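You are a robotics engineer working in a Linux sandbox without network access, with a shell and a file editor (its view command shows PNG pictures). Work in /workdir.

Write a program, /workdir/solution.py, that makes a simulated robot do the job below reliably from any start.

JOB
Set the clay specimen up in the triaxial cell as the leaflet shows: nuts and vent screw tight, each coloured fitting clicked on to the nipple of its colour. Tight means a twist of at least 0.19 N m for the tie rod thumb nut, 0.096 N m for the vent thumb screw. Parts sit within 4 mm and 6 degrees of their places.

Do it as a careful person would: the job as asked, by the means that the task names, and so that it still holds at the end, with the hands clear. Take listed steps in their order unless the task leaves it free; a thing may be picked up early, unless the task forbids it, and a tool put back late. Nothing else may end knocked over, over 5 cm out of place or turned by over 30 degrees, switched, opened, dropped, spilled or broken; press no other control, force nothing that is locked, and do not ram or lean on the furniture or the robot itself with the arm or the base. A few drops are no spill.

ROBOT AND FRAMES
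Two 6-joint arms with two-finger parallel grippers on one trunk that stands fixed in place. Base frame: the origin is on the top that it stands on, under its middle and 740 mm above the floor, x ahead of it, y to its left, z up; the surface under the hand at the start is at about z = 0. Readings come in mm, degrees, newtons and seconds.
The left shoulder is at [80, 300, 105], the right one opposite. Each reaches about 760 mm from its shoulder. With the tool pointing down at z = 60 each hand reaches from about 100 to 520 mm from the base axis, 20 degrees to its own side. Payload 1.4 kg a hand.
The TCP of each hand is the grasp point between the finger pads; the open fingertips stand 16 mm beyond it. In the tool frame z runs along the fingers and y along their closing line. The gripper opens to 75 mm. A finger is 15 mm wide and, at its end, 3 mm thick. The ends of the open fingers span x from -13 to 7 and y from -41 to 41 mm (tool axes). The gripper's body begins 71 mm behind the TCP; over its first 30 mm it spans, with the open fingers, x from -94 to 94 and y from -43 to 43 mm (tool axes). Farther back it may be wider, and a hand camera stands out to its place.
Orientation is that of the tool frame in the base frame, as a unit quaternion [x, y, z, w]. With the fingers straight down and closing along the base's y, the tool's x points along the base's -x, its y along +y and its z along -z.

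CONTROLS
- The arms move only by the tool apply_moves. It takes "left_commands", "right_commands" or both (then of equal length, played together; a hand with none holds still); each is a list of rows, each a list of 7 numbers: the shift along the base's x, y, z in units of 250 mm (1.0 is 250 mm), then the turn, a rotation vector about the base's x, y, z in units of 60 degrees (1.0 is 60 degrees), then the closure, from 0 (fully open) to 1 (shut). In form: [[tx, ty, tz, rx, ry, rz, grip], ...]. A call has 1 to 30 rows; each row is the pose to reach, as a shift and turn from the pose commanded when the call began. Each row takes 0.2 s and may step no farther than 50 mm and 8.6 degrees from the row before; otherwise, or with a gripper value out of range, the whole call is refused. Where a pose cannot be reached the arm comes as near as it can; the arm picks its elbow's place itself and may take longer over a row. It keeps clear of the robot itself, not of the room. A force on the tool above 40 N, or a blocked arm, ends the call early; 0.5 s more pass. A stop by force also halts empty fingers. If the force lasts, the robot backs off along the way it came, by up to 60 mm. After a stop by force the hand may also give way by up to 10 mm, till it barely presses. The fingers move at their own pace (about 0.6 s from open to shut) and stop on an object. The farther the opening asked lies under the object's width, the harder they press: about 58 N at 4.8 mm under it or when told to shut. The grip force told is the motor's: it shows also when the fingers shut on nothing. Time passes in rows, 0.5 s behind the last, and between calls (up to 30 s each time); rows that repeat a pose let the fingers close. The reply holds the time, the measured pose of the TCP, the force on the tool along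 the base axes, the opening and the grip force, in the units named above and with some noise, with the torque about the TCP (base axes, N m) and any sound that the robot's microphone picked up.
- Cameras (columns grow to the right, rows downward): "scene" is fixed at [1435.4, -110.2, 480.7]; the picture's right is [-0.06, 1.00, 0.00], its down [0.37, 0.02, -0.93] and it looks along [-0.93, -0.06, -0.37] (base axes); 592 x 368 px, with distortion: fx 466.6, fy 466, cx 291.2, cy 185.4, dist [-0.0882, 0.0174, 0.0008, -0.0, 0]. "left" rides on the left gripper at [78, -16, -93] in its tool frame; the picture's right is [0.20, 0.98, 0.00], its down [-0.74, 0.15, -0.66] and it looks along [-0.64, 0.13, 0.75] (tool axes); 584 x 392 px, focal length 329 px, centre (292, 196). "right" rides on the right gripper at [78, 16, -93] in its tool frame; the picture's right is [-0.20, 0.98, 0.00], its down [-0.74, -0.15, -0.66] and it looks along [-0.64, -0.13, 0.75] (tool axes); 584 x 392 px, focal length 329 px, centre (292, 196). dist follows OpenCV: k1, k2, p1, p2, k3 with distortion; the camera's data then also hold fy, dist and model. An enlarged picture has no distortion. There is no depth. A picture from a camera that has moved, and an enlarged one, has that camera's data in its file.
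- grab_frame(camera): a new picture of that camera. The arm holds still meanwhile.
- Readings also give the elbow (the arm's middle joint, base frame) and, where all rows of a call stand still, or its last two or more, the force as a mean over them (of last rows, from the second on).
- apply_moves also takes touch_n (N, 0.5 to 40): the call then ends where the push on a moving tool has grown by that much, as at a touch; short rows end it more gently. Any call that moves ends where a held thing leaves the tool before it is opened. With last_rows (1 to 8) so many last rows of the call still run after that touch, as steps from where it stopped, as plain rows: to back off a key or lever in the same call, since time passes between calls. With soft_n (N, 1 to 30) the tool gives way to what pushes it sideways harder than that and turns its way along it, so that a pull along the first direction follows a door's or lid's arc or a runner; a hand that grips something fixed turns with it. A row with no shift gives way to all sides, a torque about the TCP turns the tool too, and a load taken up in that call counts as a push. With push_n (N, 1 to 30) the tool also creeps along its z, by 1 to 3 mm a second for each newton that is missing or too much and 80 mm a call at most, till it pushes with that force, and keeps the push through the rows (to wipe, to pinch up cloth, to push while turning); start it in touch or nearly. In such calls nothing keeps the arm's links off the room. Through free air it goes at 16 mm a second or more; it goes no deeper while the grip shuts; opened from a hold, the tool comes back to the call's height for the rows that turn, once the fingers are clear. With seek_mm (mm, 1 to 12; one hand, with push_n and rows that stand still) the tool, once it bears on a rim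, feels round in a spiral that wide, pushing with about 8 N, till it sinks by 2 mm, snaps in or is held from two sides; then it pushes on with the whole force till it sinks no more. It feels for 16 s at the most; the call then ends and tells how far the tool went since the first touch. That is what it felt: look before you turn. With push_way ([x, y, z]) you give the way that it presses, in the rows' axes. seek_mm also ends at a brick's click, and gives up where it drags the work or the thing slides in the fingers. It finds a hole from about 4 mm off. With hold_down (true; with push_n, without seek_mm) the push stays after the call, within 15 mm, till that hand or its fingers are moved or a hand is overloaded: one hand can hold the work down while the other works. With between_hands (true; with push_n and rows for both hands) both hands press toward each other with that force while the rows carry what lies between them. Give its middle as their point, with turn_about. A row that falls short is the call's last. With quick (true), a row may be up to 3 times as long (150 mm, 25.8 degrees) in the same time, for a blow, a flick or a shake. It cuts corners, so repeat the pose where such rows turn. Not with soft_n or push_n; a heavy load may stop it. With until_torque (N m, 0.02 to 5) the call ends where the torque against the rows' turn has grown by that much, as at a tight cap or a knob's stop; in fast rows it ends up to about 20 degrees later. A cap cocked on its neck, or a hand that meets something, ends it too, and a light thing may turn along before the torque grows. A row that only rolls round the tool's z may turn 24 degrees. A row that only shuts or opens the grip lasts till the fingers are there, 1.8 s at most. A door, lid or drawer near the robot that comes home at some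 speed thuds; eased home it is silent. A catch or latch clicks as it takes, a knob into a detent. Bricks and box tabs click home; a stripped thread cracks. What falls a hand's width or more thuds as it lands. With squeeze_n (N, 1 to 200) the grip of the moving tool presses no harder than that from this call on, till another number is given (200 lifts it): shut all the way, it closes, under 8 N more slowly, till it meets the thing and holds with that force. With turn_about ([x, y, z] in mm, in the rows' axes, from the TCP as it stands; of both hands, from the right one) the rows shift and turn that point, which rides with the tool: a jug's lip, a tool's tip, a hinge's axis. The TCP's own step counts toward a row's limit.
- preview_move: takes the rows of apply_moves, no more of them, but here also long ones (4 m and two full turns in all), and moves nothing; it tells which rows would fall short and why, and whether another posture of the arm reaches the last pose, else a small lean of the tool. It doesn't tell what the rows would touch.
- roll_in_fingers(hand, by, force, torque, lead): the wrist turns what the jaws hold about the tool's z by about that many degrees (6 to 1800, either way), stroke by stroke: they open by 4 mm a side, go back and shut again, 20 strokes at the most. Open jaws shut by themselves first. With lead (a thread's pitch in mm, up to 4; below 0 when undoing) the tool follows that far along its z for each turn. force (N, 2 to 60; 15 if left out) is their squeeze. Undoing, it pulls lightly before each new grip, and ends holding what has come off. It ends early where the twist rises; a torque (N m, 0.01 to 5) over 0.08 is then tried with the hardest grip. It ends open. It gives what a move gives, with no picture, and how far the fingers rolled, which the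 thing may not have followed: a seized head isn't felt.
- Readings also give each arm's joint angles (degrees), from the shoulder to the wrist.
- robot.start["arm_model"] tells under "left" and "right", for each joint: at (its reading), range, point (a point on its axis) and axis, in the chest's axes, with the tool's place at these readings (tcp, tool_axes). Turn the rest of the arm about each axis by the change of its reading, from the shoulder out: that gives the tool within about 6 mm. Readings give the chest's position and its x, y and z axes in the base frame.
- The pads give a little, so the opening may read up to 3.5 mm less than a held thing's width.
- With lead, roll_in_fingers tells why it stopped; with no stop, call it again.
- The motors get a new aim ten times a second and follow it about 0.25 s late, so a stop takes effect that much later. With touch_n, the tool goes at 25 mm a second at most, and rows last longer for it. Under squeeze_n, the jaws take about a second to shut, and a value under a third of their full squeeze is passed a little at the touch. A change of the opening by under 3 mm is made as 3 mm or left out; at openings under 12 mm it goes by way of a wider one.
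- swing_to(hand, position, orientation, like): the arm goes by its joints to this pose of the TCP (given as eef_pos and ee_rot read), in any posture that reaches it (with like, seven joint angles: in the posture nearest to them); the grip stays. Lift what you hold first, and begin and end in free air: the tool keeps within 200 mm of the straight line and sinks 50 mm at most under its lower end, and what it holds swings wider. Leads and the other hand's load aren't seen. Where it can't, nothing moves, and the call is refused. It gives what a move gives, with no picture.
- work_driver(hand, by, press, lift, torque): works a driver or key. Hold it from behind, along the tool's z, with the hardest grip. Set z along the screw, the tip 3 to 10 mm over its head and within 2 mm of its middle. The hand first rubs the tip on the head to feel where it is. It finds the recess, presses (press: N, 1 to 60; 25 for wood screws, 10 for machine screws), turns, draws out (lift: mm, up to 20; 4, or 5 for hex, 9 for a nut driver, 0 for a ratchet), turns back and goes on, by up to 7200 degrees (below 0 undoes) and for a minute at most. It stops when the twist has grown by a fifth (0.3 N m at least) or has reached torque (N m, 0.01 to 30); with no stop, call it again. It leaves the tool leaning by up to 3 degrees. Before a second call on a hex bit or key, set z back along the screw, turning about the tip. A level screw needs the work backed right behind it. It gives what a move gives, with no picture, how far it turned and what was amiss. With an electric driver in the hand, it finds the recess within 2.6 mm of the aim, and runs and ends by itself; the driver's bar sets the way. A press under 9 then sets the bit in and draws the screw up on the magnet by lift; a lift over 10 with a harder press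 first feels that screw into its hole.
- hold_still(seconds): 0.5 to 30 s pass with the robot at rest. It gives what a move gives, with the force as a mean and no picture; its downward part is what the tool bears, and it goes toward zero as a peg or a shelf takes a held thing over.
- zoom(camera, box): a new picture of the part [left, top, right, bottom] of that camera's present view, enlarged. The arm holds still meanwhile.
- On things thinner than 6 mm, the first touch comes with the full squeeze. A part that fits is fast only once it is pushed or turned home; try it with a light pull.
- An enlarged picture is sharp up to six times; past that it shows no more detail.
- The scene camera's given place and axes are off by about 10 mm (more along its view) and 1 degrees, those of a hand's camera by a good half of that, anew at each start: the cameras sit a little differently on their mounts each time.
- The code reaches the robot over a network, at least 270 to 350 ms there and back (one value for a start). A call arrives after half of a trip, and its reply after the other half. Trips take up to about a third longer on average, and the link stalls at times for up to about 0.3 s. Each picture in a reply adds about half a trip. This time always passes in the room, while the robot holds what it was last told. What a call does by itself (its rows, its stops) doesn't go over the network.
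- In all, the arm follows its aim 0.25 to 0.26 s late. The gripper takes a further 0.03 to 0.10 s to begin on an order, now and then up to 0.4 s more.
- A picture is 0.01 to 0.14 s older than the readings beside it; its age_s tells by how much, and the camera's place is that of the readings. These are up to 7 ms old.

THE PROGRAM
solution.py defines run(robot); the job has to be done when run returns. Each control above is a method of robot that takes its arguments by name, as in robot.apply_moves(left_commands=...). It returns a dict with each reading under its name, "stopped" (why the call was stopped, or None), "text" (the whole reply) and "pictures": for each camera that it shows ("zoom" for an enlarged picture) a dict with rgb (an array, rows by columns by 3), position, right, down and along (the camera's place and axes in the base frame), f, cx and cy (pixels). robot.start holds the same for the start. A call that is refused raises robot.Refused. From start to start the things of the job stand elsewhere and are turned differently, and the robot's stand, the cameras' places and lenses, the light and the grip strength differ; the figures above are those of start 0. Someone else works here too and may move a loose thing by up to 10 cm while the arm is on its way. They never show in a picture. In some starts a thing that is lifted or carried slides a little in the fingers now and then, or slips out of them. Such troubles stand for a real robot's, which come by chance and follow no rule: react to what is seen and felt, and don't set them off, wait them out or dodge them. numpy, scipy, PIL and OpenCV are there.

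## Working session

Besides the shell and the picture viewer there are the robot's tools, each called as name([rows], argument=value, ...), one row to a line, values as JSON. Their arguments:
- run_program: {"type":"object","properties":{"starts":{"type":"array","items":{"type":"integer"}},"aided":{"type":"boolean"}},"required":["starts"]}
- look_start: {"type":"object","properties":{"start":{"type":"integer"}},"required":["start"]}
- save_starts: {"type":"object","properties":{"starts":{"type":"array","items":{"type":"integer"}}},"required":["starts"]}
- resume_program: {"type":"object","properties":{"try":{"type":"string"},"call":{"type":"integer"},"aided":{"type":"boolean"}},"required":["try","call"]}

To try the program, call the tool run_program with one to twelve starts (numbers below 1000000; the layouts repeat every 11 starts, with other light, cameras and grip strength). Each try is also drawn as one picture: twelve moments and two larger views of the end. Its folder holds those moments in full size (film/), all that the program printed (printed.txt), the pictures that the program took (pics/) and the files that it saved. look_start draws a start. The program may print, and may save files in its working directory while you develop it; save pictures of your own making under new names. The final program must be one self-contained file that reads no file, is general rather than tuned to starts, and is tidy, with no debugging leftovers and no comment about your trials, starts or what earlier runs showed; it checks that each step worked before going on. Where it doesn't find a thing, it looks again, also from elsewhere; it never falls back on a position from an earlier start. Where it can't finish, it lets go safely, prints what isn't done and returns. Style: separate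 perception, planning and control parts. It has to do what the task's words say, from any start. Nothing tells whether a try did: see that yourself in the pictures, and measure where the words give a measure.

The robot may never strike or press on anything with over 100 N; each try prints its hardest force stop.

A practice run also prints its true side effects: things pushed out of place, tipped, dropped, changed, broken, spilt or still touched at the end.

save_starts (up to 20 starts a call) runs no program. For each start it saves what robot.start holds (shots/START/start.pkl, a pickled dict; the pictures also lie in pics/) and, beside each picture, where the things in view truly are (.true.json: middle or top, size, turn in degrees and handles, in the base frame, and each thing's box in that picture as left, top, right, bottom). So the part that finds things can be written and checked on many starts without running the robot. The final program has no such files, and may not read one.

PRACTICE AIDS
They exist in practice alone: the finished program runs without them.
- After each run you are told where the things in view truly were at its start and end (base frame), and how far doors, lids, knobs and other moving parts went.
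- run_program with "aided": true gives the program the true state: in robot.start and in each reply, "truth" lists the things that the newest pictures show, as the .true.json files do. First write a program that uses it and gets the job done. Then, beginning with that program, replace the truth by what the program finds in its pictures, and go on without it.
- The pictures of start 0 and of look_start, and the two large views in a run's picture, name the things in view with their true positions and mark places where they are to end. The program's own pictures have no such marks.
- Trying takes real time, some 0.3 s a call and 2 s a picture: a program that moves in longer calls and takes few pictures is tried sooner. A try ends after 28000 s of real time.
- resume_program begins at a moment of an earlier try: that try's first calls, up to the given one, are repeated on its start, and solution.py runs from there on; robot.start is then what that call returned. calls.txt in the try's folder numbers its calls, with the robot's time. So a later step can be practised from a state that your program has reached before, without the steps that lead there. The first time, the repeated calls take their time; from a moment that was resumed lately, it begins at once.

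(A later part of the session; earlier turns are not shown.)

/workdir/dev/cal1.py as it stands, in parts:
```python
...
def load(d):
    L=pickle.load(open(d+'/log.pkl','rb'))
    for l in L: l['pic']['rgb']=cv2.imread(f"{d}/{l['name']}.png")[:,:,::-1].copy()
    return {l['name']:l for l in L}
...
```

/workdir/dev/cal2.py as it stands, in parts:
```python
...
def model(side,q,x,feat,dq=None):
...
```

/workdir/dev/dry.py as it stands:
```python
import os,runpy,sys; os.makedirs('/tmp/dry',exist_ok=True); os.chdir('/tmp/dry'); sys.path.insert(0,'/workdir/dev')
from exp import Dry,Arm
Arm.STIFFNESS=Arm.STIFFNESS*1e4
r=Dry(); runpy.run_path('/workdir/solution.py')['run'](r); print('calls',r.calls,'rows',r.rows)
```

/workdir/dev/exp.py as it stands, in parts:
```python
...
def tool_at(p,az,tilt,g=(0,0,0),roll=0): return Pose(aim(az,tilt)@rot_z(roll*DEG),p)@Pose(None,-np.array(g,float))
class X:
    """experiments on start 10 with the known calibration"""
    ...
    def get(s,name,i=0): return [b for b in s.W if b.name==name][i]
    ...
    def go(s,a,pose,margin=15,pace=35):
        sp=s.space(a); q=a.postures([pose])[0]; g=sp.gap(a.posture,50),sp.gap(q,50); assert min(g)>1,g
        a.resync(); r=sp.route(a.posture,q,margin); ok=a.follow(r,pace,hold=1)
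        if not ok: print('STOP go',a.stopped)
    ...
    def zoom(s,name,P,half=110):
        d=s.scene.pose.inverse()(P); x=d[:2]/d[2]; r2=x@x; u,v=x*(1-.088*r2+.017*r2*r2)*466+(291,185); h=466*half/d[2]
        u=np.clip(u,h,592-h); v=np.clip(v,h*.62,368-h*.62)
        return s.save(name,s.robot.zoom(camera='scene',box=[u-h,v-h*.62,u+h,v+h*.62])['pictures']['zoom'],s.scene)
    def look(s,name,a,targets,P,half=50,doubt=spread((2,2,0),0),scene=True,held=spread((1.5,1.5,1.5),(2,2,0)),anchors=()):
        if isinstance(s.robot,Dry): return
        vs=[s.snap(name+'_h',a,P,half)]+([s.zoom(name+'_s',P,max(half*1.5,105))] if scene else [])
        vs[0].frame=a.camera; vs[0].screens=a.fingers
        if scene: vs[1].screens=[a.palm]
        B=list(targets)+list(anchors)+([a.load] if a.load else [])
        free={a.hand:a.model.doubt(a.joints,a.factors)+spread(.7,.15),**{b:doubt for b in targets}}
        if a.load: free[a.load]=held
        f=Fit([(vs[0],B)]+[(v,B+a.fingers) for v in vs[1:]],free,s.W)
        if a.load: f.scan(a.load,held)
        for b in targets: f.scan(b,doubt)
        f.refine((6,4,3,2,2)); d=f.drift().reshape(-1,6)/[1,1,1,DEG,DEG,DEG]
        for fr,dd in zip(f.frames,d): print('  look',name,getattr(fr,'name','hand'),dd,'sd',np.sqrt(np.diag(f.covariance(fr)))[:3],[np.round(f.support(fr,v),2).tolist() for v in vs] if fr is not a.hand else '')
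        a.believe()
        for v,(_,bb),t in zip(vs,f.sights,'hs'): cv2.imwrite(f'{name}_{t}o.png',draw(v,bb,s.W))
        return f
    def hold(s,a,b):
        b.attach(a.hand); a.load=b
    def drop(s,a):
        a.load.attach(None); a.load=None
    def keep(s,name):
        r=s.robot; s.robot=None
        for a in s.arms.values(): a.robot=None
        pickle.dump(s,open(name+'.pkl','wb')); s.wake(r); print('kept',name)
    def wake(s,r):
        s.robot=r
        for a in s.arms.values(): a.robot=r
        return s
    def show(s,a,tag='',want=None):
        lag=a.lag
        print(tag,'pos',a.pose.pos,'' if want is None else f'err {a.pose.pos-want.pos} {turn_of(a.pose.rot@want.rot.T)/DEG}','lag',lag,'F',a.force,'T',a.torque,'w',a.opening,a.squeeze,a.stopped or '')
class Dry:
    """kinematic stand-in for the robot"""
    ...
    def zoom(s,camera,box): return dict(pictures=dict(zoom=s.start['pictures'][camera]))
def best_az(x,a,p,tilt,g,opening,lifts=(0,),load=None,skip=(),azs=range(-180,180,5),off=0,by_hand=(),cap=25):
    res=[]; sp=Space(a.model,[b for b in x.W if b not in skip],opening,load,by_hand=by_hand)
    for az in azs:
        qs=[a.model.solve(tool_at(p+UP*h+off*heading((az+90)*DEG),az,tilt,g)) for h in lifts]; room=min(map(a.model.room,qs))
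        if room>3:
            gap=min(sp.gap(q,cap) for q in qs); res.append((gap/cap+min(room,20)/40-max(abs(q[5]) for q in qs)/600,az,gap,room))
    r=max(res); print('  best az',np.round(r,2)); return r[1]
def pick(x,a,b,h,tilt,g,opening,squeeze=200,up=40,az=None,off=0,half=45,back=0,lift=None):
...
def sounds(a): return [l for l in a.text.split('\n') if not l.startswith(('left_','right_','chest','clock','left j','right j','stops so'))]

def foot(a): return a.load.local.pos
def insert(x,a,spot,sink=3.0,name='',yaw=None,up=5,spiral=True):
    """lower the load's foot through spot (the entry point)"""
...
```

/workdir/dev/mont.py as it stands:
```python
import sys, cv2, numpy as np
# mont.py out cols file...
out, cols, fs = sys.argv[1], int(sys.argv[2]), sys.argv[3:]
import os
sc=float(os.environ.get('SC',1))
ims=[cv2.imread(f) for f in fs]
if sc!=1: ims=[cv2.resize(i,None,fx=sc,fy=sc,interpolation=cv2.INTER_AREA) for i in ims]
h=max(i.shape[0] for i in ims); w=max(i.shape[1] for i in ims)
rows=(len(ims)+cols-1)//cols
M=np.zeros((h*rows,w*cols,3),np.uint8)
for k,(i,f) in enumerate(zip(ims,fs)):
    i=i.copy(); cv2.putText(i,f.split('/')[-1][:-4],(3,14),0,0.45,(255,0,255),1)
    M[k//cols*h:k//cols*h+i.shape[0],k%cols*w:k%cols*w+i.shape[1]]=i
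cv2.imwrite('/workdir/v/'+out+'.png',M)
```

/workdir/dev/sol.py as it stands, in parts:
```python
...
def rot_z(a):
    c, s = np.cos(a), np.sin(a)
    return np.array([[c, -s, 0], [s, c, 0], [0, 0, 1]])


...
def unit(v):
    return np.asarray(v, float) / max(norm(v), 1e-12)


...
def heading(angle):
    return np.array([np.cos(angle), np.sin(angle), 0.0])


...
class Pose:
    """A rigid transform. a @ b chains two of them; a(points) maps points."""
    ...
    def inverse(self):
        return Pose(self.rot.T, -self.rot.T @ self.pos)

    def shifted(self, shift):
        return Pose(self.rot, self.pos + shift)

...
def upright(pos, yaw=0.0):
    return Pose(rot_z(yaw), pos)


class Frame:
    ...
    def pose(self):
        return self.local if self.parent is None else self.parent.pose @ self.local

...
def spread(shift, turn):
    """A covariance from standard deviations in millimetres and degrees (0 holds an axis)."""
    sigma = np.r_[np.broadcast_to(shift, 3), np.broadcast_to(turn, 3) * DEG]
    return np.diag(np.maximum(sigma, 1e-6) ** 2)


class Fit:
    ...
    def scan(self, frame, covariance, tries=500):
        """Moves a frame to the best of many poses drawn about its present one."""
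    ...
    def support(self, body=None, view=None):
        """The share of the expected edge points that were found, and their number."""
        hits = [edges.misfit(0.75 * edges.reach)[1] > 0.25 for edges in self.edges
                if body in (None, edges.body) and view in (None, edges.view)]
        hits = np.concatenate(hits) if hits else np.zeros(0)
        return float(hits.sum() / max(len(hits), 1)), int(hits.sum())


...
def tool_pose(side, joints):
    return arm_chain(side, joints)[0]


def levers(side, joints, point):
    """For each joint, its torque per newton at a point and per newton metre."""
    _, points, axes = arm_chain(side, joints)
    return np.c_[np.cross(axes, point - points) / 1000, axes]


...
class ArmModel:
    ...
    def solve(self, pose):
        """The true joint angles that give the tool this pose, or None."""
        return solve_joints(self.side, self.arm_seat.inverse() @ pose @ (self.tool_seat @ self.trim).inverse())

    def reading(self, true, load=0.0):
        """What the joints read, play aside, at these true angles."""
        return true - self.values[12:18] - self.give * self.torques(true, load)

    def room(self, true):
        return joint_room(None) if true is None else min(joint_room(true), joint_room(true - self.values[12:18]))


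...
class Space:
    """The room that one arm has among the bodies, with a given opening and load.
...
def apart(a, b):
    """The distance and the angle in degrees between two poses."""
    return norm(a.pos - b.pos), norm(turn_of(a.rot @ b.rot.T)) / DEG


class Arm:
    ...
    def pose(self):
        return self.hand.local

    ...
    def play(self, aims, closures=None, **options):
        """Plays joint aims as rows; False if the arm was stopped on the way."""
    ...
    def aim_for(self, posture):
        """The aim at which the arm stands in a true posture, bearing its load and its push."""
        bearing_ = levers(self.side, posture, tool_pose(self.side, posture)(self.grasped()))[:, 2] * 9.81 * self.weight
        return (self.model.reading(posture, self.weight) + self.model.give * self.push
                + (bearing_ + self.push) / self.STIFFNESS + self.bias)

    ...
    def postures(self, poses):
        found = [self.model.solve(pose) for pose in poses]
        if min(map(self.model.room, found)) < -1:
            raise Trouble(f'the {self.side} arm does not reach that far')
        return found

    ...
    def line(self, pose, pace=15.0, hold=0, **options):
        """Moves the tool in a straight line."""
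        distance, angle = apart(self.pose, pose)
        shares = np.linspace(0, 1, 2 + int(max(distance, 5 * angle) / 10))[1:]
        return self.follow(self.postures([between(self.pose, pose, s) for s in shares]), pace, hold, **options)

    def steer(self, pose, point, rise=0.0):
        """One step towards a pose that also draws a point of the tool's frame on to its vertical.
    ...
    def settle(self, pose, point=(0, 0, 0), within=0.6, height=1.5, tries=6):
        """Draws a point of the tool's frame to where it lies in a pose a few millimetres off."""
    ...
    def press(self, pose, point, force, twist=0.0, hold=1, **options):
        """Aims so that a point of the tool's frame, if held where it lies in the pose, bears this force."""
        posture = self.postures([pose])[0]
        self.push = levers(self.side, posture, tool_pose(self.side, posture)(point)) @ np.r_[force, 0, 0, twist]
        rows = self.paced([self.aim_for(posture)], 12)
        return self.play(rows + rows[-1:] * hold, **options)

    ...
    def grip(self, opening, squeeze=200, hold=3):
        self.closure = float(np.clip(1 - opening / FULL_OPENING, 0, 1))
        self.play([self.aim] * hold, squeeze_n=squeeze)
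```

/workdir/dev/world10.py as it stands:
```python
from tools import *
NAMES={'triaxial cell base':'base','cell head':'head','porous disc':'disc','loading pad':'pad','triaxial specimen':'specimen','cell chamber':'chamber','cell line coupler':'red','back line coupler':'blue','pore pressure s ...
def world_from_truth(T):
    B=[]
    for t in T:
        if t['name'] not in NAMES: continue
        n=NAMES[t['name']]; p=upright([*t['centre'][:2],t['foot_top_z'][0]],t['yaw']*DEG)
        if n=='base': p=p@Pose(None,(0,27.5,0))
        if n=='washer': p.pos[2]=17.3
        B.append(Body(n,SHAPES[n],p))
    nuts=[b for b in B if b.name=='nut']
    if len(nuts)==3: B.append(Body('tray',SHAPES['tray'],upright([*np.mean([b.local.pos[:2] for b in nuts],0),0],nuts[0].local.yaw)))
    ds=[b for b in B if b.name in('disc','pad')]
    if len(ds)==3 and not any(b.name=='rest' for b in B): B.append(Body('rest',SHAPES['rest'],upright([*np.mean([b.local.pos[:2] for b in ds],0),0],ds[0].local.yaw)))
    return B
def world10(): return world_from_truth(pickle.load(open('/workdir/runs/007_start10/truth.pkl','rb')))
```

run_program(starts=[10])

```text
start 10: the program ran to its end; ended at 169 s after 123 calls; force stops 0; side effects: none; picture: runs/019_start10/film.png
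truly, at the start (base frame, mm): triaxial cell base middle [409.0, -94.0, 99.0], turned 145.0 degrees; porous disc middle [815.0, -264.0, 20.0], turned 128.0 degrees; porous disc middle [772.0, -209.0, 20.0], turned 128.0 degrees; triaxial specimen middle [648.0, -73.0, 38.0], turned 166.0 degrees; loading pad middle [729.0, -154.0, 24.0], turned 128.0 degrees; cell chamber middle [545.0, -268.0, 71.0], turned 119.0 degrees; cell head middle [668.0, -375.0, 18.0], turned 141.0 degrees; loading ram middle [123.0, 129.0, 53.0], turned 121.0 degrees; tie rod thumb nut middle [217.0, -26.0, 16.0], turned 121.0 degrees; tie rod thumb nut middle [186.0, 25.0, 16.0], turned 121.0 degrees; tie rod thumb nut middle [155.0, 76.0, 16.0], turned 121.0 degrees; vent thumb screw middle [183.0, 166.0, 35.0], turned 121.0 degrees; cell line coupler middle [400.0, 222.0, 17.0], turned 120.0 degrees; back line coupler middle [493.0, 89.0, 17.0], turned 119.0 degrees; pore pressure sensor middle [453.0, 174.0, 25.0], turned 161.0 degrees; leaflet middle [466.0, -519.0, 133.0], turned 124.0 degrees
truly, at the end (base frame, mm): triaxial cell base middle [409.0, -94.0, 99.0], turned 145.0 degrees; porous disc middle [815.0, -264.0, 20.0], turned 128.0 degrees; porous disc middle [772.0, -209.0, 20.0], turned 128.0 degrees; triaxial specimen middle [648.0, -73.0, 38.0], turned 166.0 degrees; loading pad middle [729.0, -154.0, 24.0], turned 128.0 degrees; cell chamber middle [545.0, -268.0, 71.0], turned 119.0 degrees; cell head middle [668.0, -375.0, 18.0], turned 141.0 degrees; tie rod washer middle [277.0, 10.0, 19.0], turned 121.0 degrees; tie rod washer middle [246.0, 61.0, 19.0], turned 121.0 degrees; tie rod washer middle [215.0, 112.0, 19.0], turned 121.0 degrees; loading ram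 middle [123.0, 129.0, 53.0], turned 121.0 degrees; tie rod thumb nut middle [217.0, -26.0, 16.0], turned 121.0 degrees; tie rod thumb nut middle [186.0, 25.0, 16.0], turned 121.0 degrees; tie rod thumb nut middle [155.0, 76.0, 16.0], turned 121.0 degrees; vent thumb screw middle [183.0, 166.0, 35.0], turned 121.0 degrees; cell line coupler middle [494.0, -64.0, 45.0], turned 82.0 degrees
5  3.6] ['stopped in row 1 (left hand): the arm was blocked; the commanded pose is now the measured one']
unloaded pos [450.15 -35.13  50.89]  lag [ 0.05 -0.73 -1.   -0.67  0.12  0.05] F [-2.2  2.9 -1.7] T [-0.08 -0.03  0.02] w 19.8 53.1 
   foot [ -1.76  -1.57 -13.13]
   pulled foot [ -2.28  -1.05 -14.14]
open pos [447.46 -32.48  45.7 ]  lag [-0.04 -0.05 -0.89  0.07 -0.05  0.  ] F [0.16 0.28 1.55] T [ 0.    0.   -0.01] w 33.6 0.0 
  best az [  1.5  -20.    25.    44.12]
  look pickyell2 hand [-1.23  1.07 -0.08  0.35  0.11 -0.02] sd [0.19 0.03 0.13] 
  look pickyell2 yellow [-1.19  0.52 -0.    0.    0.   -0.  ] sd [0.17 0.03 0.  ] [[0.86, 306.0], [0.83, 127.0]]
at yellow pos [453.16 173.83  41.82] err [-0.    0.41  0.01] [-0.3  -0.09  0.09] lag [ 0.04  0.41 -0.12  0.08 -0.19 -0.05] F [-0.6  0.2  0.9] T [ 0.01 -0.02 -0.02] w 39.6 0.1 
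gripped pos [452.95 173.87  41.64] err [-0.21  0.46 -0.17] [-0.27  0.    0.09] lag [ 0.06  0.34 -0.07 -0.02 -0.19 -0.05] F [-1.29  0.62  0.07] T [-0.02 -0.01 -0.02] w 20.1 53.3 
lifted pos [450.86 173.9   77.05]  lag [ 0.05 -0.59 -0.38  0.08  0.07  0.02] F [ 0.1 -0.1 -1.6] T [-0.02 -0.03  0.03] w 20.1 53.1 
  best az [  0.99 -40.    12.43  36.21]
  look yellow0 hand [ 0.47  0.47  1.    0.67 -0.32  0.36] sd [0.1  0.07 0.07] 
  look yellow0 yellow [ 0.47  0.17  1.25  0.11  2.5  -0.  ] sd [0.13 0.05 0.08] [[0.99, 163.0], [0.44, 53.0]]
 insert yellow [[0.6, -0.1, 4.5], [0.9, -0.4, 4.3], [-0.2, 0.8, 1.5], [-0.2, 0.7, -0.1], [-0.0, 0.7, -0.1], [0.6, 0.1, -0.1], [0.6, -0.7, -2.0], [0.5, -0.4, -3.8]]
   push 4 foot [  1.13  -0.76 -10.14] 0.08 [ 0.9 -0.3  3.7] []
   push 8 foot [  1.28  -0.82 -10.36] 0.4 [ 1.1 -1.2  9. ] []
   push 12 foot [ 1.74 -1.31 -9.77] 0.49 [-1.9  1.7 11.2] []
   push 16 foot [  1.85  -1.42 -10.05] 0.51 [ 0.3 -0.4 16.1] []
   push 20 foot [  0.69  -0.81 -10.55] 0.36 [-1.2  2.  18. ] ['heard: snap']
   push 25 foot [ -1.41  -0.56 -12.2 ] 0.12 [-2.1  2.  22. ] []
   push 30 foot [ -1.33  -0.93 -15.47] 0.26 [ 1.1 -1.5 29.6] []
   push 36 foot [ 3.99 -6.53 -2.43] 2.21 [ 0.5 -0.1  4.1] ['stopped in row 4 (left hand): the arm was blocked; the commanded pose is now the measured one']
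unloaded pos [409.17  -4.66  67.4 ]  lag [ 0.07 -0.91 -0.44 -0.95 -0.08  0.07] F [-1.3  1.4 -0.5] T [-0.04 -0.01  0.05] w 20.1 52.9 
   foot [ -1.66  -0.92 -12.48]
   pulled foot [ -2.35  -0.42 -13.33]
open pos [406.44  -1.92  58.5 ]  lag [ 0.06 -0.75 -0.63 -0.12 -0.09 -0.02] F [-0.19  0.18  0.62] T [ 0.    0.02 -0.02] w 33.9 0.1 
kept s1
```

```bash
cd /workdir; grep -E "insert|push|spiral|pressed|look|pulled|  foot|open" runs/019_start10/printed.txt | cut -c1-220; cd runs/019_start10; python3 ../../dev/mont.py a 3 red0_ho.png blue0_ho.png yellow0_ho.png red_free.png blue_free.png yellow_free.png
```

```text
  look pickred0 hand [-2.3  -0.79 -0.04 -0.09  0.06  0.04] sd [0.16 0.04 0.14] 
  look pickred0 red [-1.23 -1.17 -0.   -0.   -0.    0.  ] sd [0.14 0.11 0.  ] [[0.88, 270.0], [0.85, 111.0]]
  look red0 hand [ 1.25  0.04  0.57 -0.32 -0.4  -0.16] sd [0.04 0.04 0.06] 
  look red0 red [-0.18 -0.49  0.8  -3.22 -0.47  0.  ] sd [0.07 0.11 0.05] [[0.95, 94.0], [0.87, 71.0]]
 insert red [[0.8, -0.7, 3.3], [0.2, -0.2, -0.7], [0.5, -0.4, -1.8], [0.3, -0.2, -3.8]]
   push 4 foot [ 0.95 -0.75 -9.39] 0.23 [ 4.6 -5.4  3.9] []
   push 8 foot [  1.19  -0.88 -10.46] 0.36 [-0.1  0.6  8.1] []
   push 12 foot [  1.27  -1.15 -10.2 ] 0.63 [ 0.5 -0.6 12.8] []
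   push 16 foot [ 0.88 -1.22 -9.96] 0.45 [ 0.8 -1.6 17. ] []
   push 20 foot [ 3.9  -4.73 -2.06] 1.88 [-0.3  0.   3.7] ['stopped in row 4 (left hand): the arm was blocked; the commanded pose is now the measured one']
   foot [  0.27  -0.73 -10.77]
   pulled foot [ -0.14  -0.3  -11.31]
open pos [494.11 -62.17  51.26]  lag [ 0.02 -0.05 -0.11 -0.02  0.09  0.2 ] F [ 0.16 -0.42  0.94] T [-0.02 -0.04  0.01] w 33.9 0.0 
  look pickblue1 hand [-0.62  0.78 -0.11  0.35  0.04 -0.06] sd [0.17 0.04 0.11] 
  look pickblue1 blue [-0.63 -0.74  0.   -0.    0.   -0.  ] sd [0.12 0.11 0.  ] [[0.85, 267.0], [0.87, 117.0]]
  look blue0 hand [ 0.99 -1.48  0.03 -0.49 -0.17  0.08] sd [0.04 0.04 0.07] 
  look blue0 blue [-0.05  0.24  0.37  0.09  3.52 -0.  ] sd [0.11 0.12 0.05] [[0.86, 115.0], [0.74, 67.0]]
 insert blue [[0.2, 0.1, 3.2], [0.3, -0.0, 3.1], [0.2, -0.5, 2.3], [-0.1, -0.3, 0.5], [-0.1, -0.5, -0.8], [-0.1, -0.5, -1.0], [-0.1, -0.8, -2.4], [-0.0, -0.7, -2.6], [-0.2, -0.7, -3.0], [-0.2, -0.7, -4.5]]
   push 4 foot [  0.53  -0.66 -10.02] 0.65 [ 2.3 -2.   4.1] []
   push 8 foot [  1.07  -0.91 -10.68] 0.56 [ 1.9 -0.7  9. ] []
   push 12 foot [  1.37  -0.88 -10.66] 0.7 [-3.8  2.5 10.9] []
   push 16 foot [  0.56  -1.62 -10.52] 0.77 [-0.2 -1.  16.3] []
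   push 20 foot [ -0.09  -1.6  -10.52] 0.72 [-2.6  2.4 18.1] ['heard: snap']
   push 25 foot [ -1.18  -1.36 -11.54] 0.78 [-0.8  1.  25.4] []
   push 30 foot [ -1.25  -1.42 -15.77] 0.87 [ 0.1 -0.3 27.8] []
   push 36 foot [ 4.9  -7.05 -0.13] 2.58 [ 1.1 -0.5  3.6] ['stopped in row 1 (left hand): the arm was blocked; the commanded pose is now the measured one']
   foot [ -1.76  -1.57 -13.13]
   pulled foot [ -2.28  -1.05 -14.14]
open pos [447.46 -32.48  45.7 ]  lag [-0.04 -0.05 -0.89  0.07 -0.05  0.  ] F [0.16 0.28 1.55] T [ 0.    0.   -0.01] w 33.6 0.0 
  look pickyell2 hand [-1.23  1.07 -0.08  0.35  0.11 -0.02] sd [0.19 0.03 0.13] 
  look pickyell2 yellow [-1.19  0.52 -0.    0.    0.   -0.  ] sd [0.17 0.03 0.  ] [[0.86, 306.0], [0.83, 127.0]]
  look yellow0 hand [ 0.47  0.47  1.    0.67 -0.32  0.36] sd [0.1  0.07 0.07] 
  look yellow0 yellow [ 0.47  0.17  1.25  0.11  2.5  -0.  ] sd [0.13 0.05 0.08] [[0.99, 163.0], [0.44, 53.0]]
 insert yellow [[0.6, -0.1, 4.5], [0.9, -0.4, 4.3], [-0.2, 0.8, 1.5], [-0.2, 0.7, -0.1], [-0.0, 0.7, -0.1], [0.6, 0.1, -0.1], [0.6, -0.7, -2.0], [0.5, -0.4, -3.8]]
   push 4 foot [  1.13  -0.76 -10.14] 0.08 [ 0.9 -0.3  3.7] []
   push 8 foot [  1.28  -0.82 -10.36] 0.4 [ 1.1 -1.2  9. ] []
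   push 12 foot [ 1.74 -1.31 -9.77] 0.49 [-1.9  1.7 11.2] []
   push 16 foot [  1.85  -1.42 -10.05] 0.51 [ 0.3 -0.4 16.1] []
   push 20 foot [  0.69  -0.81 -10.55] 0.36 [-1.2  2.  18. ] ['heard: snap']
   push 25 foot [ -1.41  -0.56 -12.2 ] 0.12 [-2.1  2.  22. ] []
   push 30 foot [ -1.33  -0.93 -15.47] 0.26 [ 1.1 -1.5 29.6] []
   push 36 foot [ 3.99 -6.53 -2.43] 2.21 [ 0.5 -0.1  4.1] ['stopped in row 4 (left hand): the arm was blocked; the commanded pose is now the measured one']
   foot [ -1.66  -0.92 -12.48]
   pulled foot [ -2.35  -0.42 -13.33]
open pos [406.44  -1.92  58.5 ]  lag [ 0.06 -0.75 -0.63 -0.12 -0.09 -0.02] F [-0.19  0.18  0.62] T [ 0.    0.02 -0.02] w 33.9 0.1 
```

View /workdir/v/a.png

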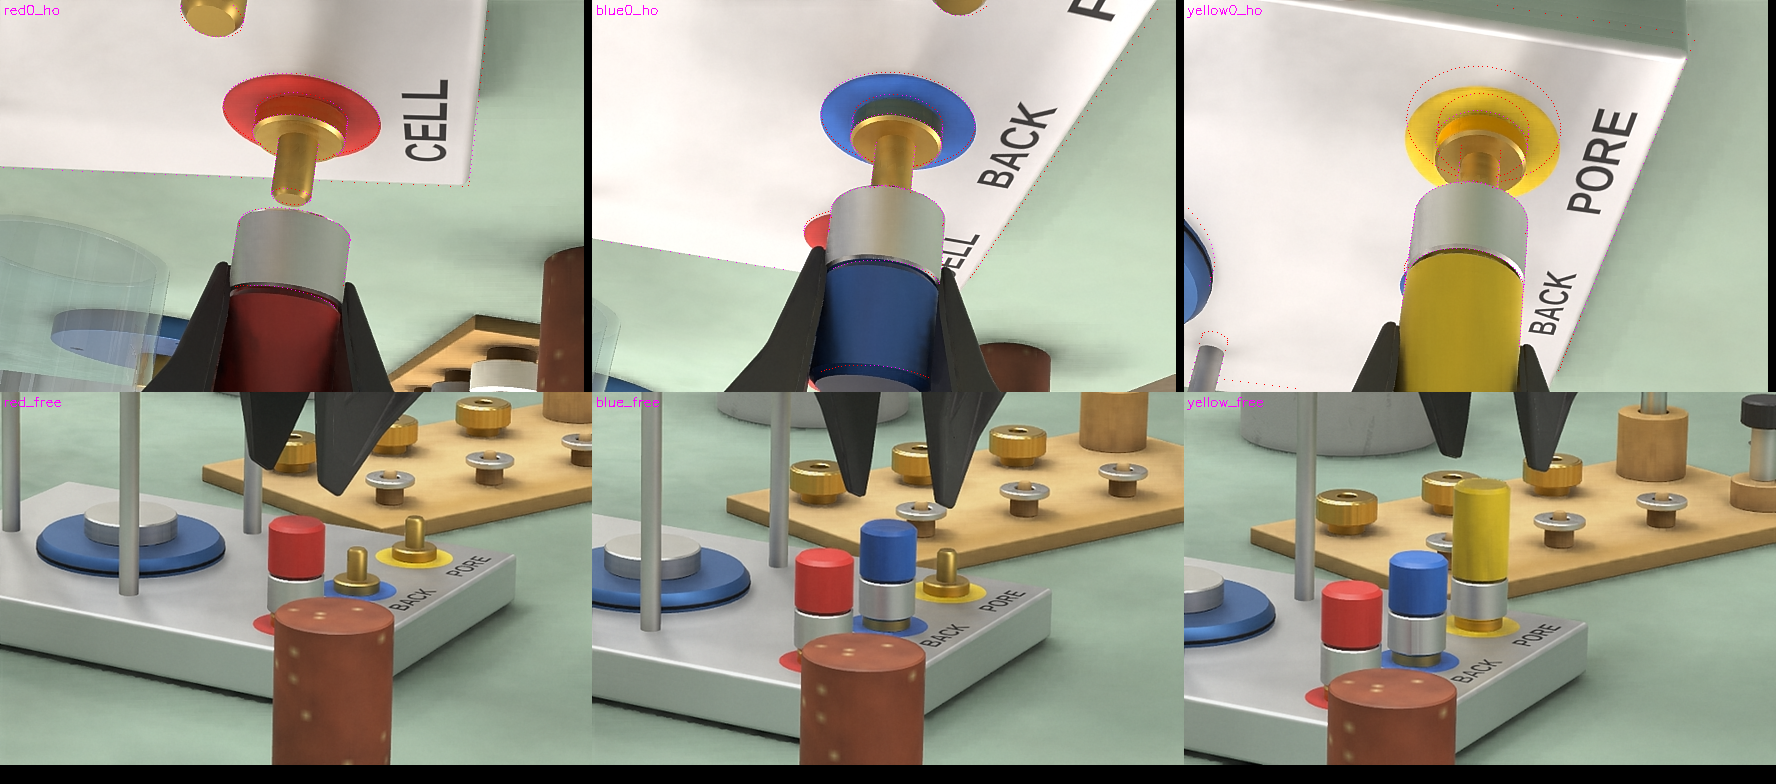

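```bash
cd /workdir/dev; export OMP_NUM_THREADS=1; grep "best az" ../runs/019_start10/printed.txt; cat > blk.py <<'EOF'
from exp import *
x=X(Dry()); a=x.L; base=x.get('base')
for c,tilt,az,fs in (('red',38,None,(16,20)),('blue',30,None,(30,31.5)),('yellow',25,-40,(30,35))):
    N=base.pose([*NIPPLES[c],NIPPLE_TOP-11]); h=FITTING_HEIGHT[c]-10
    az=best_az(x,a,N+UP*(h-2),tilt,(0,0,2),34,(0,30),skip=[x.get(c)])
    T=tool_at(N+UP*h,az,tilt,(0,0,2)); q=a.model.reading(a.model.solve(T))
    for f in fs:
        tau=levers('left',q,N)@[0,0,-f,0,0,0]; d=tau/a.STIFFNESS
        print(c,f,'tau',tau,'lag',d,'cart',np.round(apart(tool_pose('left',q+d),tool_pose('left',q)),1),'aim',q+d,tool_pose('left',q+d).pos)
EOF
python3 blk.py; sed -n 20,42p ../runs/019_start10/calls.txt | cut -c1-160
```

```text
  best az [  1.5  -15.    25.    39.58]
  best az [  0.82 -55.     8.55  46.84]
  best az [  1.5  -25.    25.    49.87]
  best az [  0.82 -35.     8.28  41.65]
  best az [  1.5  -20.    25.    44.12]
  best az [  0.99 -40.    12.43  36.21]
  best az [  0.82 -55.     8.55  45.68]
red 16 tau [0.   8.74 5.84 1.82 0.22 0.02] lag [ 0.    6.26  4.18 10.41  1.28  0.14] cart [117.5  20.9] aim [38.13 49.67 69.3  43.73 80.87 -9.95] [437.31 -20.14 -31.7 ]
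red 20 tau [ 0.   10.93  7.3   2.27  0.28  0.03] lag [ 0.    7.83  5.23 13.01  1.6   0.17] cart [144.8  26.1] aim [38.13 51.23 70.35 46.33 81.19 -9.92] [421.58  -6.64 -50.09]
  best az [  0.82 -35.     8.28  41.85]
blue 30 tau [ 0.   14.84 10.09  2.57 -0.18  0.04] lag [ 0.   10.63  7.23 14.72 -1.02  0.21] cart [169.8  32.6] aim [41.15 47.48 80.41 53.58 91.84  8.88] [356.62  38.9  -58.88]
blue 31.5 tau [ 0.   15.58 10.6   2.7  -0.19  0.04] lag [ 0.   11.16  7.59 15.46 -1.07  0.22] cart [177.4  34.2] aim [41.15 48.01 80.77 54.32 91.79  8.89] [351.42  43.23 -62.76]
  best az [  0.99 -40.    12.43  36.49]
yellow 30 tau [ 0.   13.29  9.49  1.96 -0.07  0.03] lag [ 0.    9.52  6.79 11.22 -0.38  0.16] cart [137.7  27.5] aim [41.24 38.22 87.77 55.37 89.92  4.55] [333.72  55.09 -22.12]
yellow 35 tau [ 0.   15.5  11.07  2.29 -0.08  0.03] lag [ 0.   11.1   7.93 13.09 -0.44  0.18] cart [158.2  32.1] aim [41.24 39.8  88.9  57.24 89.86  4.58] [320.    66.86 -32.96]
20 28.4 s apply_moves
21 29.5 s apply_moves
22 30.6 s apply_moves
23 32.4 s apply_moves
24 34.1 s apply_moves
25 35.8 s apply_moves
26 37.5 s apply_moves
27 39.7 s apply_moves
28 40.1 s zoom
29 41.5 s apply_moves
30 43.0 s apply_moves
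31 44.8 s apply_moves
32 46.4 s apply_moves
33 48.4 s apply_moves
34 48.7 s zoom
35 50.6 s apply_moves
36 51.7 s swing_to
37 54.5 s apply_moves
38 55.0 s zoom
39 55.5 s zoom
40 57.4 s apply_moves
41 59.1 s apply_moves
42 60.2 s apply_moves
```

```bash
cd /workdir; python3 - <<'EOF'
p='/workdir/dev/exp.py'; s=open(p).read()
s=s.replace("        if a.load: f.scan(a.load,held)\n","        if anchors: f.scan(a.hand,free[a.hand])\n        if a.load: f.scan(a.load,held)\n")
s=s.replace("[np.round(f.support(fr,v),2).tolist() for v in vs] if fr is not a.hand else '')","[np.round(f.support(fr if fr is not a.hand else (list(anchors)+[None])[0],v),2).tolist() for v in vs])")
s+='''
def restore(robot,path):
    x=pickle.load(open('/workdir/runs/'+path+'.pkl','rb')).wake(robot); x.log=[]
    for a in x.arms.values():
        if isinstance(robot,Dry):
            T=tool_pose(a.side,a.aim); robot.r.update({a.side+'_eef_pos':T.pos,a.side+'_ee_rot':Rotation.from_matrix(T.rot).as_quat(),a.side+'_joint angles':np.insert(a.aim,2,0),a.side+'_gripper_width':a.opening})
    return x
def lowest(rot,opening=0):
    pts=np.vstack([np.vstack(FINGERS[s].corners)+(0,s*opening/2,0) for s in FINGERS]); return pts[(pts@rot.T)[:,2].argmin()]
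def set_down(x,a,goal,force=3,opening=None,name='',yaw=None,up=6):
    G=upright(goal,a.load.pose.yaw if yaw is None else yaw)@a.load.local.inverse(); P=foot(a); b=a.load
    a.line(G.shifted(UP*up),6); a.settle(G.shifted(UP*up),P,.7,3); tr=[]
    for h in np.arange(up-1.5,-3,-1.5): a.steer(G.shifted(UP*h),P); tr.append(np.round(b.pose.pos-goal,1).tolist())
    print(' down',name,tr); w=a.weight
    a.bias[:]=0; a.press(G,P,(0,0,-force)); print('   pressed',b.pose.pos-goal,'lean',b.pose.lean/DEG)
    a.weight=0; a.press(G,P,(0,0,0)); print('   eased',b.pose.pos-goal)
    a.grip(opening); x.drop(a); x.show(a,'open',G); b.local=upright(goal,b.local.yaw)
'''
open(p,'w').write(s)
EOF
cat > dev/q1.py <<'EOF'
from exp import *
x=restore(Dry(),'019_start10/s1'); a=x.R; rest=x.get('rest'); ch=x.get('chamber')
print(rest.pose.pos,rest.pose.yaw/DEG)
for off in (42,-42):
    print(off); 
    try:
        best_az(x,a,ch.pose.pos+UP*132,45,(0,0,0),26,(0,40),skip=[ch],off=off)
        best_az(x,a,np.array((380,120,132.)),45,(0,0,0),26,(0,40),skip=[ch],off=off)
    except Exception as e: print(e)
ch.local=upright((380,120,0))
sp=Space(a.model,x.W,0,by_hand=[rest,None])
for loc in ((0,25),(35,22),(35,0),(-35,22)):
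  res=[]
  for az in range(-30,50,5):
    for tilt in range(44,70,2):
      for roll in range(-110,111,10):
        R=aim(az,tilt)@rot_z(roll*DEG); tip=lowest(R); p=rest.pose([*loc,8]); T=Pose(R,p-R@tip)
        q=a.model.solve(T); room=a.model.room(q)
        if room>2:
            g=sp.gap(q,15)
            if g>2: res.append((min(room,15)+g,az,tilt,roll,room,g,*tip))
  print(loc,len(res)); [print(np.round(r,1)) for r in sorted(res)[-4:]]
EOF
cd dev; export OMP_NUM_THREADS=1; timeout 500 python3 q1.py
```

```text
[ 772. -209.    0.] 128.0
42
  best az [ 1.5  10.   25.   46.39]
  best az [ 1.5  55.   25.   42.79]
-42
  best az [ 1.5   0.   25.   46.15]
  best az [ 1.5  45.   25.   42.86]
(0, 25) 502
[19.7 -5.  58.  80.  33.5  4.7  6.2 -2.8 15.4]
[ 19.7 -10.   62.   80.   30.8   4.7   6.2  -2.8  15.4]
[19.8 -5.  60.  80.  33.7  4.8  6.2 -2.8 15.4]
[19.8 -5.  62.  80.  34.   4.8  6.2 -2.8 15.4]
(35, 22) 710
[30.  -5.  46.  90.  20.1 15.   6.2 -2.8 15.4]
[30.  -5.  48.  90.  20.4 15.   6.2 -2.8 15.4]
[30.   0.  44.  90.  15.4 15.   6.2 -2.8 15.4]
[30.   0.  46.  90.  24.5 15.   6.2 -2.8 15.4]
(35, 0) 127
[20.3 10.  68.  60.  43.3  5.3  6.2 -2.8 15.4]
[20.4 -5.  56.  90.  20.8  5.4  6.2 -2.8 15.4]
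[20.5 10.  66.  50.  38.6  5.5  6.2 -2.8 15.4]
[20.5 10.  66.  60.  40.3  5.5  6.2 -2.8 15.4]
(-35, 22) 163
[ 27.7 -15.   60.   60.   14.8  12.8   6.2  -2.8  15.4]
[ 27.8 -15.   60.   70.   22.5  12.8   6.2  -2.8  15.4]
[ 28.4 -15.   58.   70.   14.6  13.8   6.2  -2.8  15.4]
[ 28.7 -10.   62.   60.   23.3  13.7   6.2  -2.8  15.4]
```

```bash
cd /workdir; cat > solution.py <<'EOF'
import sys; sys.path.insert(0,'/workdir/dev')
from exp import *
def run(robot):
    x=restore(robot,'019_start10/s1'); a=x.L; base=x.get('base'); b=x.get('red')
    N=base.pose([*NIPPLES['red'],NIPPLE_TOP]); b.local=upright(N-UP*11); x.get('blue').local=upright(base.pose([*NIPPLES['blue'],NIPPLE_FOOT])); x.get('yellow').local=upright(base.pose([*NIPPLES['yellow'],NIPPLE_FOOT]))
    T=tool_at(N+UP*13,-55,38,(0,0,2)); a.grip(34); x.go(a,T.shifted(UP*40),6); x.look('red',a,[],N,55,anchors=[base,b]); a.line(T,8); a.settle(T); a.grip(0,hold=6); x.hold(a,b); P=foot(a); T=a.pose
    def pulse(f,rows,**k):
        a.press(T,P,[0,0,-10]); q=a.postures([T])[0]; q0=a.aim; p0=a.push
        a.push=levers('left',q,tool_pose('left',q)(P))@[0,0,-f,0,0,0]; q1=a.aim_for(q); a.push=p0
        up=[q0+(q1-q0)*(i+1)/rows for i in range(rows)]
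        a.play(up+[q1]*2+up[-2::-1]+[q0],**k); print('pulse',f,rows,a.force,sounds(a)); 
        a.press(T,P,[0,0,0]); print('  foot',b.pose.pos-N)
    pulse(16,2); pulse(22,3); pulse(28,4); pulse(36,5); pulse(46,3,quick=True)
    a.grip(34); x.drop(a); a.line(a.pose.shifted(UP*50)); x.zoom('red_free',N)
    x.go(a,Pose(aim(30,10),(300,400,150)))
    a=x.R; ch=x.get('chamber'); rest=x.get('rest')
    pick(x,a,ch,132,45,(0,0,0),26,off=-42,az=0,half=90,up=30,lift=10); a.weight=.27
    a.line(a.pose.shifted(UP*15)); x.show(a,'held'); x.zoom('ch_held',ch.pose.pos+UP*70,130)
    goal=np.array((380,120,0.)); x.go(a,tool_at(goal+UP*160-42*heading(135*DEG),45,45),12)
    x.look('ch',a,[],ch.pose.pos+UP*80,110,held=spread((2,2,2),(3,3,0)))
    set_down(x,a,goal,opening=26,name='chamber'); a.line(a.pose.shifted(UP*35)); x.keep('s2')
    R=aim(-5,58)@rot_z(80*DEG); tip=lowest(R); p=rest.pose([0,22,8]); T=Pose(R,p-R@tip); a.grip(0)
    x.go(a,T.shifted(UP*30),8); x.look('rest',a,[rest],p,80,doubt=spread((3,3,0),(0,0,2)),anchors=[b for b in x.W if b.name in('disc','pad')])
    p=rest.pose([0,22,8]); T=Pose(R,p-R@tip); a.line(T.shifted(UP*4),6); a.settle(T.shifted(UP*4),tip); a.line(T,3); a.bias[:]=0
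    a.press(T,tip,(0,0,-6)); print('tip',a.pose(tip)-p,a.force); x.zoom('rest0',p,140)
    d=unit([-1,.15,0])
    for s in (0,10,25,40):
        a.press(T.shifted(d*s),tip,d*3-UP*6); print(s,'tip',a.pose(tip)-p,a.force); x.zoom(f'rest1_{s}',p,140)
    a.press(a.pose,tip,(0,0,0)); a.line(a.pose.shifted(UP*30)); x.zoom('rest2',p,140)
EOF
export OMP_NUM_THREADS=1; timeout 300 python3 dev/dry.py | tail -3 | cut -c1-300
```

```text
25 tip [-24.51   2.35   0.35] [ 1.5 -0.1  0.6]
40 tip [-39.33   4.61   0.35] [ 1.5 -0.1  0.6]
calls 56 rows 229
```

resume_program(try="019_start10", call=123)

```text
start 10: the program ran to its end; ended at 307 s after 81 calls; force stops 0; side effects: none; picture: runs/020_start10/film.png
truly, at the start (base frame, mm): triaxial cell base middle [409.0, -94.0, 99.0], turned 145.0 degrees; porous disc middle [815.0, -264.0, 20.0], turned 128.0 degrees; porous disc middle [772.0, -209.0, 20.0], turned 128.0 degrees; triaxial specimen middle [648.0, -73.0, 38.0], turned 166.0 degrees; loading pad middle [729.0, -154.0, 24.0], turned 128.0 degrees; cell chamber middle [545.0, -268.0, 71.0], turned 119.0 degrees; cell head middle [668.0, -375.0, 18.0], turned 141.0 degrees; loading ram middle [123.0, 129.0, 53.0], turned 121.0 degrees; tie rod thumb nut middle [217.0, -26.0, 16.0], turned 121.0 degrees; tie rod thumb nut middle [186.0, 25.0, 16.0], turned 121.0 degrees; tie rod thumb nut middle [155.0, 76.0, 16.0], turned 121.0 degrees; vent thumb screw middle [183.0, 166.0, 35.0], turned 121.0 degrees; cell line coupler middle [400.0, 222.0, 17.0], turned 120.0 degrees; back line coupler middle [493.0, 89.0, 17.0], turned 119.0 degrees; pore pressure sensor middle [453.0, 174.0, 25.0], turned 161.0 degrees; leaflet middle [466.0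, -519.0, 133.0], turned 124.0 degrees
truly, at the end (base frame, mm): triaxial cell base middle [409.0, -94.0, 99.0], turned 145.0 degrees; porous disc middle [815.0, -264.0, 20.0], turned 128.0 degrees; porous disc middle [772.0, -209.0, 20.0], turned 128.0 degrees; triaxial specimen middle [648.0, -73.0, 38.0], turned 166.0 degrees; loading pad middle [729.0, -153.0, 24.0], turned 128.0 degrees; cell chamber middle [384.0, 118.0, 71.0], turned 166.0 degrees; cell head middle [668.0, -375.0, 18.0], turned 141.0 degrees; loading ram middle [123.0, 129.0, 53.0], turned 121.0 degrees; tie rod thumb nut middle [217.0, -26.0, 16.0], turned 121.0 degrees; tie rod thumb nut middle [186.0, 25.0, 16.0], turned 121.0 degrees; tie rod thumb nut middle [155.0, 76.0, 16.0], turned 121.0 degrees; vent thumb screw middle [183.0, 166.0, 35.0], turned 121.0 degrees; cell line coupler middle [494.0, -64.0, 44.0], turned 86.0 degrees; back line coupler middle [452.0, -34.0, 44.0], turned 110.0 degrees; pore pressure sensor middle [410.0, -4.0, 52.0], turned 141.0 degrees; disc rest middle [772.0, -209.0, 8.0], turned 128.0 degrees
0.07 0.07 0.06] [[0.65, 92.0], [0.92, 611.0]]
pulse 16 2 [-4.   3.1 10.1] []
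  foot [  0.77   0.09 -11.42]
pulse 22 3 [ 0.4 -0.6 10.3] ['heard: snap']
  foot [  0.35  -0.19 -11.89]
pulse 28 4 [-0.2  1.2  2.7] ['stopped in row 7 (left hand): the arm was blocked; the commanded pose is now the measured one']
  foot [  0.41   0.23 -12.95]
pulse 36 5 [-1.2  1.7  1.4] ['stopped in row 5 (left hand): the arm was blocked; the commanded pose is now the measured one']
  foot [  0.25   0.42 -13.46]
pulse 46 3 [-3.8  1.7  3. ] ['stopped in row 4 (left hand): the arm was blocked; the commanded pose is now the measured one']
  foot [  0.28   0.47 -13.22]
  look pickcham3 hand [-0.78  0.22  0.52  0.1  -0.03 -0.04] sd [0.16 0.06 0.18] [[0.45, 126.0], [0.82, 461.0]]
  look pickcham3 chamber [ 0.54  0.5  -0.    0.   -0.   -0.  ] sd [0.08 0.15 0.  ] [[0.45, 126.0], [0.89, 428.0]]
at chamber pos [ 544.26 -309.4   131.32] err [-0.04  0.37 -0.68] [-0.05 -0.04  0.26] lag [ 0.07  0.13 -0.08  0.04  0.26  0.22] F [ 1.6 -0.6  1.5] T [-0.02  0.03 -0.01] w 26.1 0.1 
gripped pos [ 544.47 -308.65  131.72] err [ 0.17  1.12 -0.28] [ 0.1  -0.13  0.48] lag [ 0.05  0.16 -0.08  0.1   0.54  0.28] F [-0.26  0.48  0.9 ] T [ 0.02  0.09 -0.02] w 8.4 53.1 
lifted pos [ 539.08 -308.55  132.3 ]  lag [ 0.06 -0.29 -0.95 -0.54  0.06  0.14] F [-4.2 -0.6 -3.1] T [-0.04 -0.08  0.02] w 8.4 53.1 
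held pos [ 538.18 -308.39  144.5 ]  lag [-0.   -1.01 -1.24 -1.65 -0.41  0.41] F [ 1.7 -0.6 -3.4] T [-0.1  -0.03  0.03] w 8.1 53.2 
  look ch hand [ 0.83 -0.77 -3.17  0.24 -0.23  0.16] sd [0.27 0.48 0.14] [[0.78, 215.0], [0.91, 488.0]]
  look ch chamber [ 0.97  0.26 -0.69 -0.67  0.09  0.  ] sd [0.15 0.18 0.05] [[0.78, 215.0], [0.91, 417.0]]
 down chamber [[1.1, 0.5, 7.7], [0.4, 0.3, 5.3], [0.5, 0.2, 2.7], [0.4, 0.1, 1.5], [0.0, -0.2, -1.0]]
   pressed [ 1.18 -0.1   0.77] lean 0.25745618604187487
   eased [ 1.32 -0.65  0.5 ]
open pos [412.1   90.6  133.24] err [ 0.85 -0.66  0.67] [-0.02 -0.16 -0.08] lag [ 0.01  0.05  0.01 -0.02 -0.08  0.09] F [ 0.08 -0.22 -0.12] T [0.01 0.02 0.  ] w 26.1 0.0 
kept s2
  look rest hand [ 1.01 -0.9  -1.29  0.72  0.    0.03] sd [0.04 0.08 0.09] [[0.1, 11.0], [0.91, 116.0]]
  look rest rest [-0.26  0.01  0.   -0.    0.   -0.75] sd [0.06 0.06 0.  ] [[0.51, 75.0], [0.65, 172.0]]
tip [3.21 1.24 8.04] [3.6 0.7 0.3]
0 tip [ 4.4   1.33 11.54] [ 7.  -0.6 -0.3]
10 tip [-3.52  1.95 11.35] [ 4.6 -0.1 -0.5]
25 tip [-17.07   2.07   4.37] [ 3.8  0.  -0.2]
40 tip [-31.14   2.22   4.53] [ 2.4 -1.  -1.2]
```

```bash
cd /workdir/runs/020_start10; python3 ../../dev/mont.py a 3 ch_held.png rest_ho.png rest_so.png rest0.png rest1_10.png rest1_40.png
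```

```text
(no output)
```

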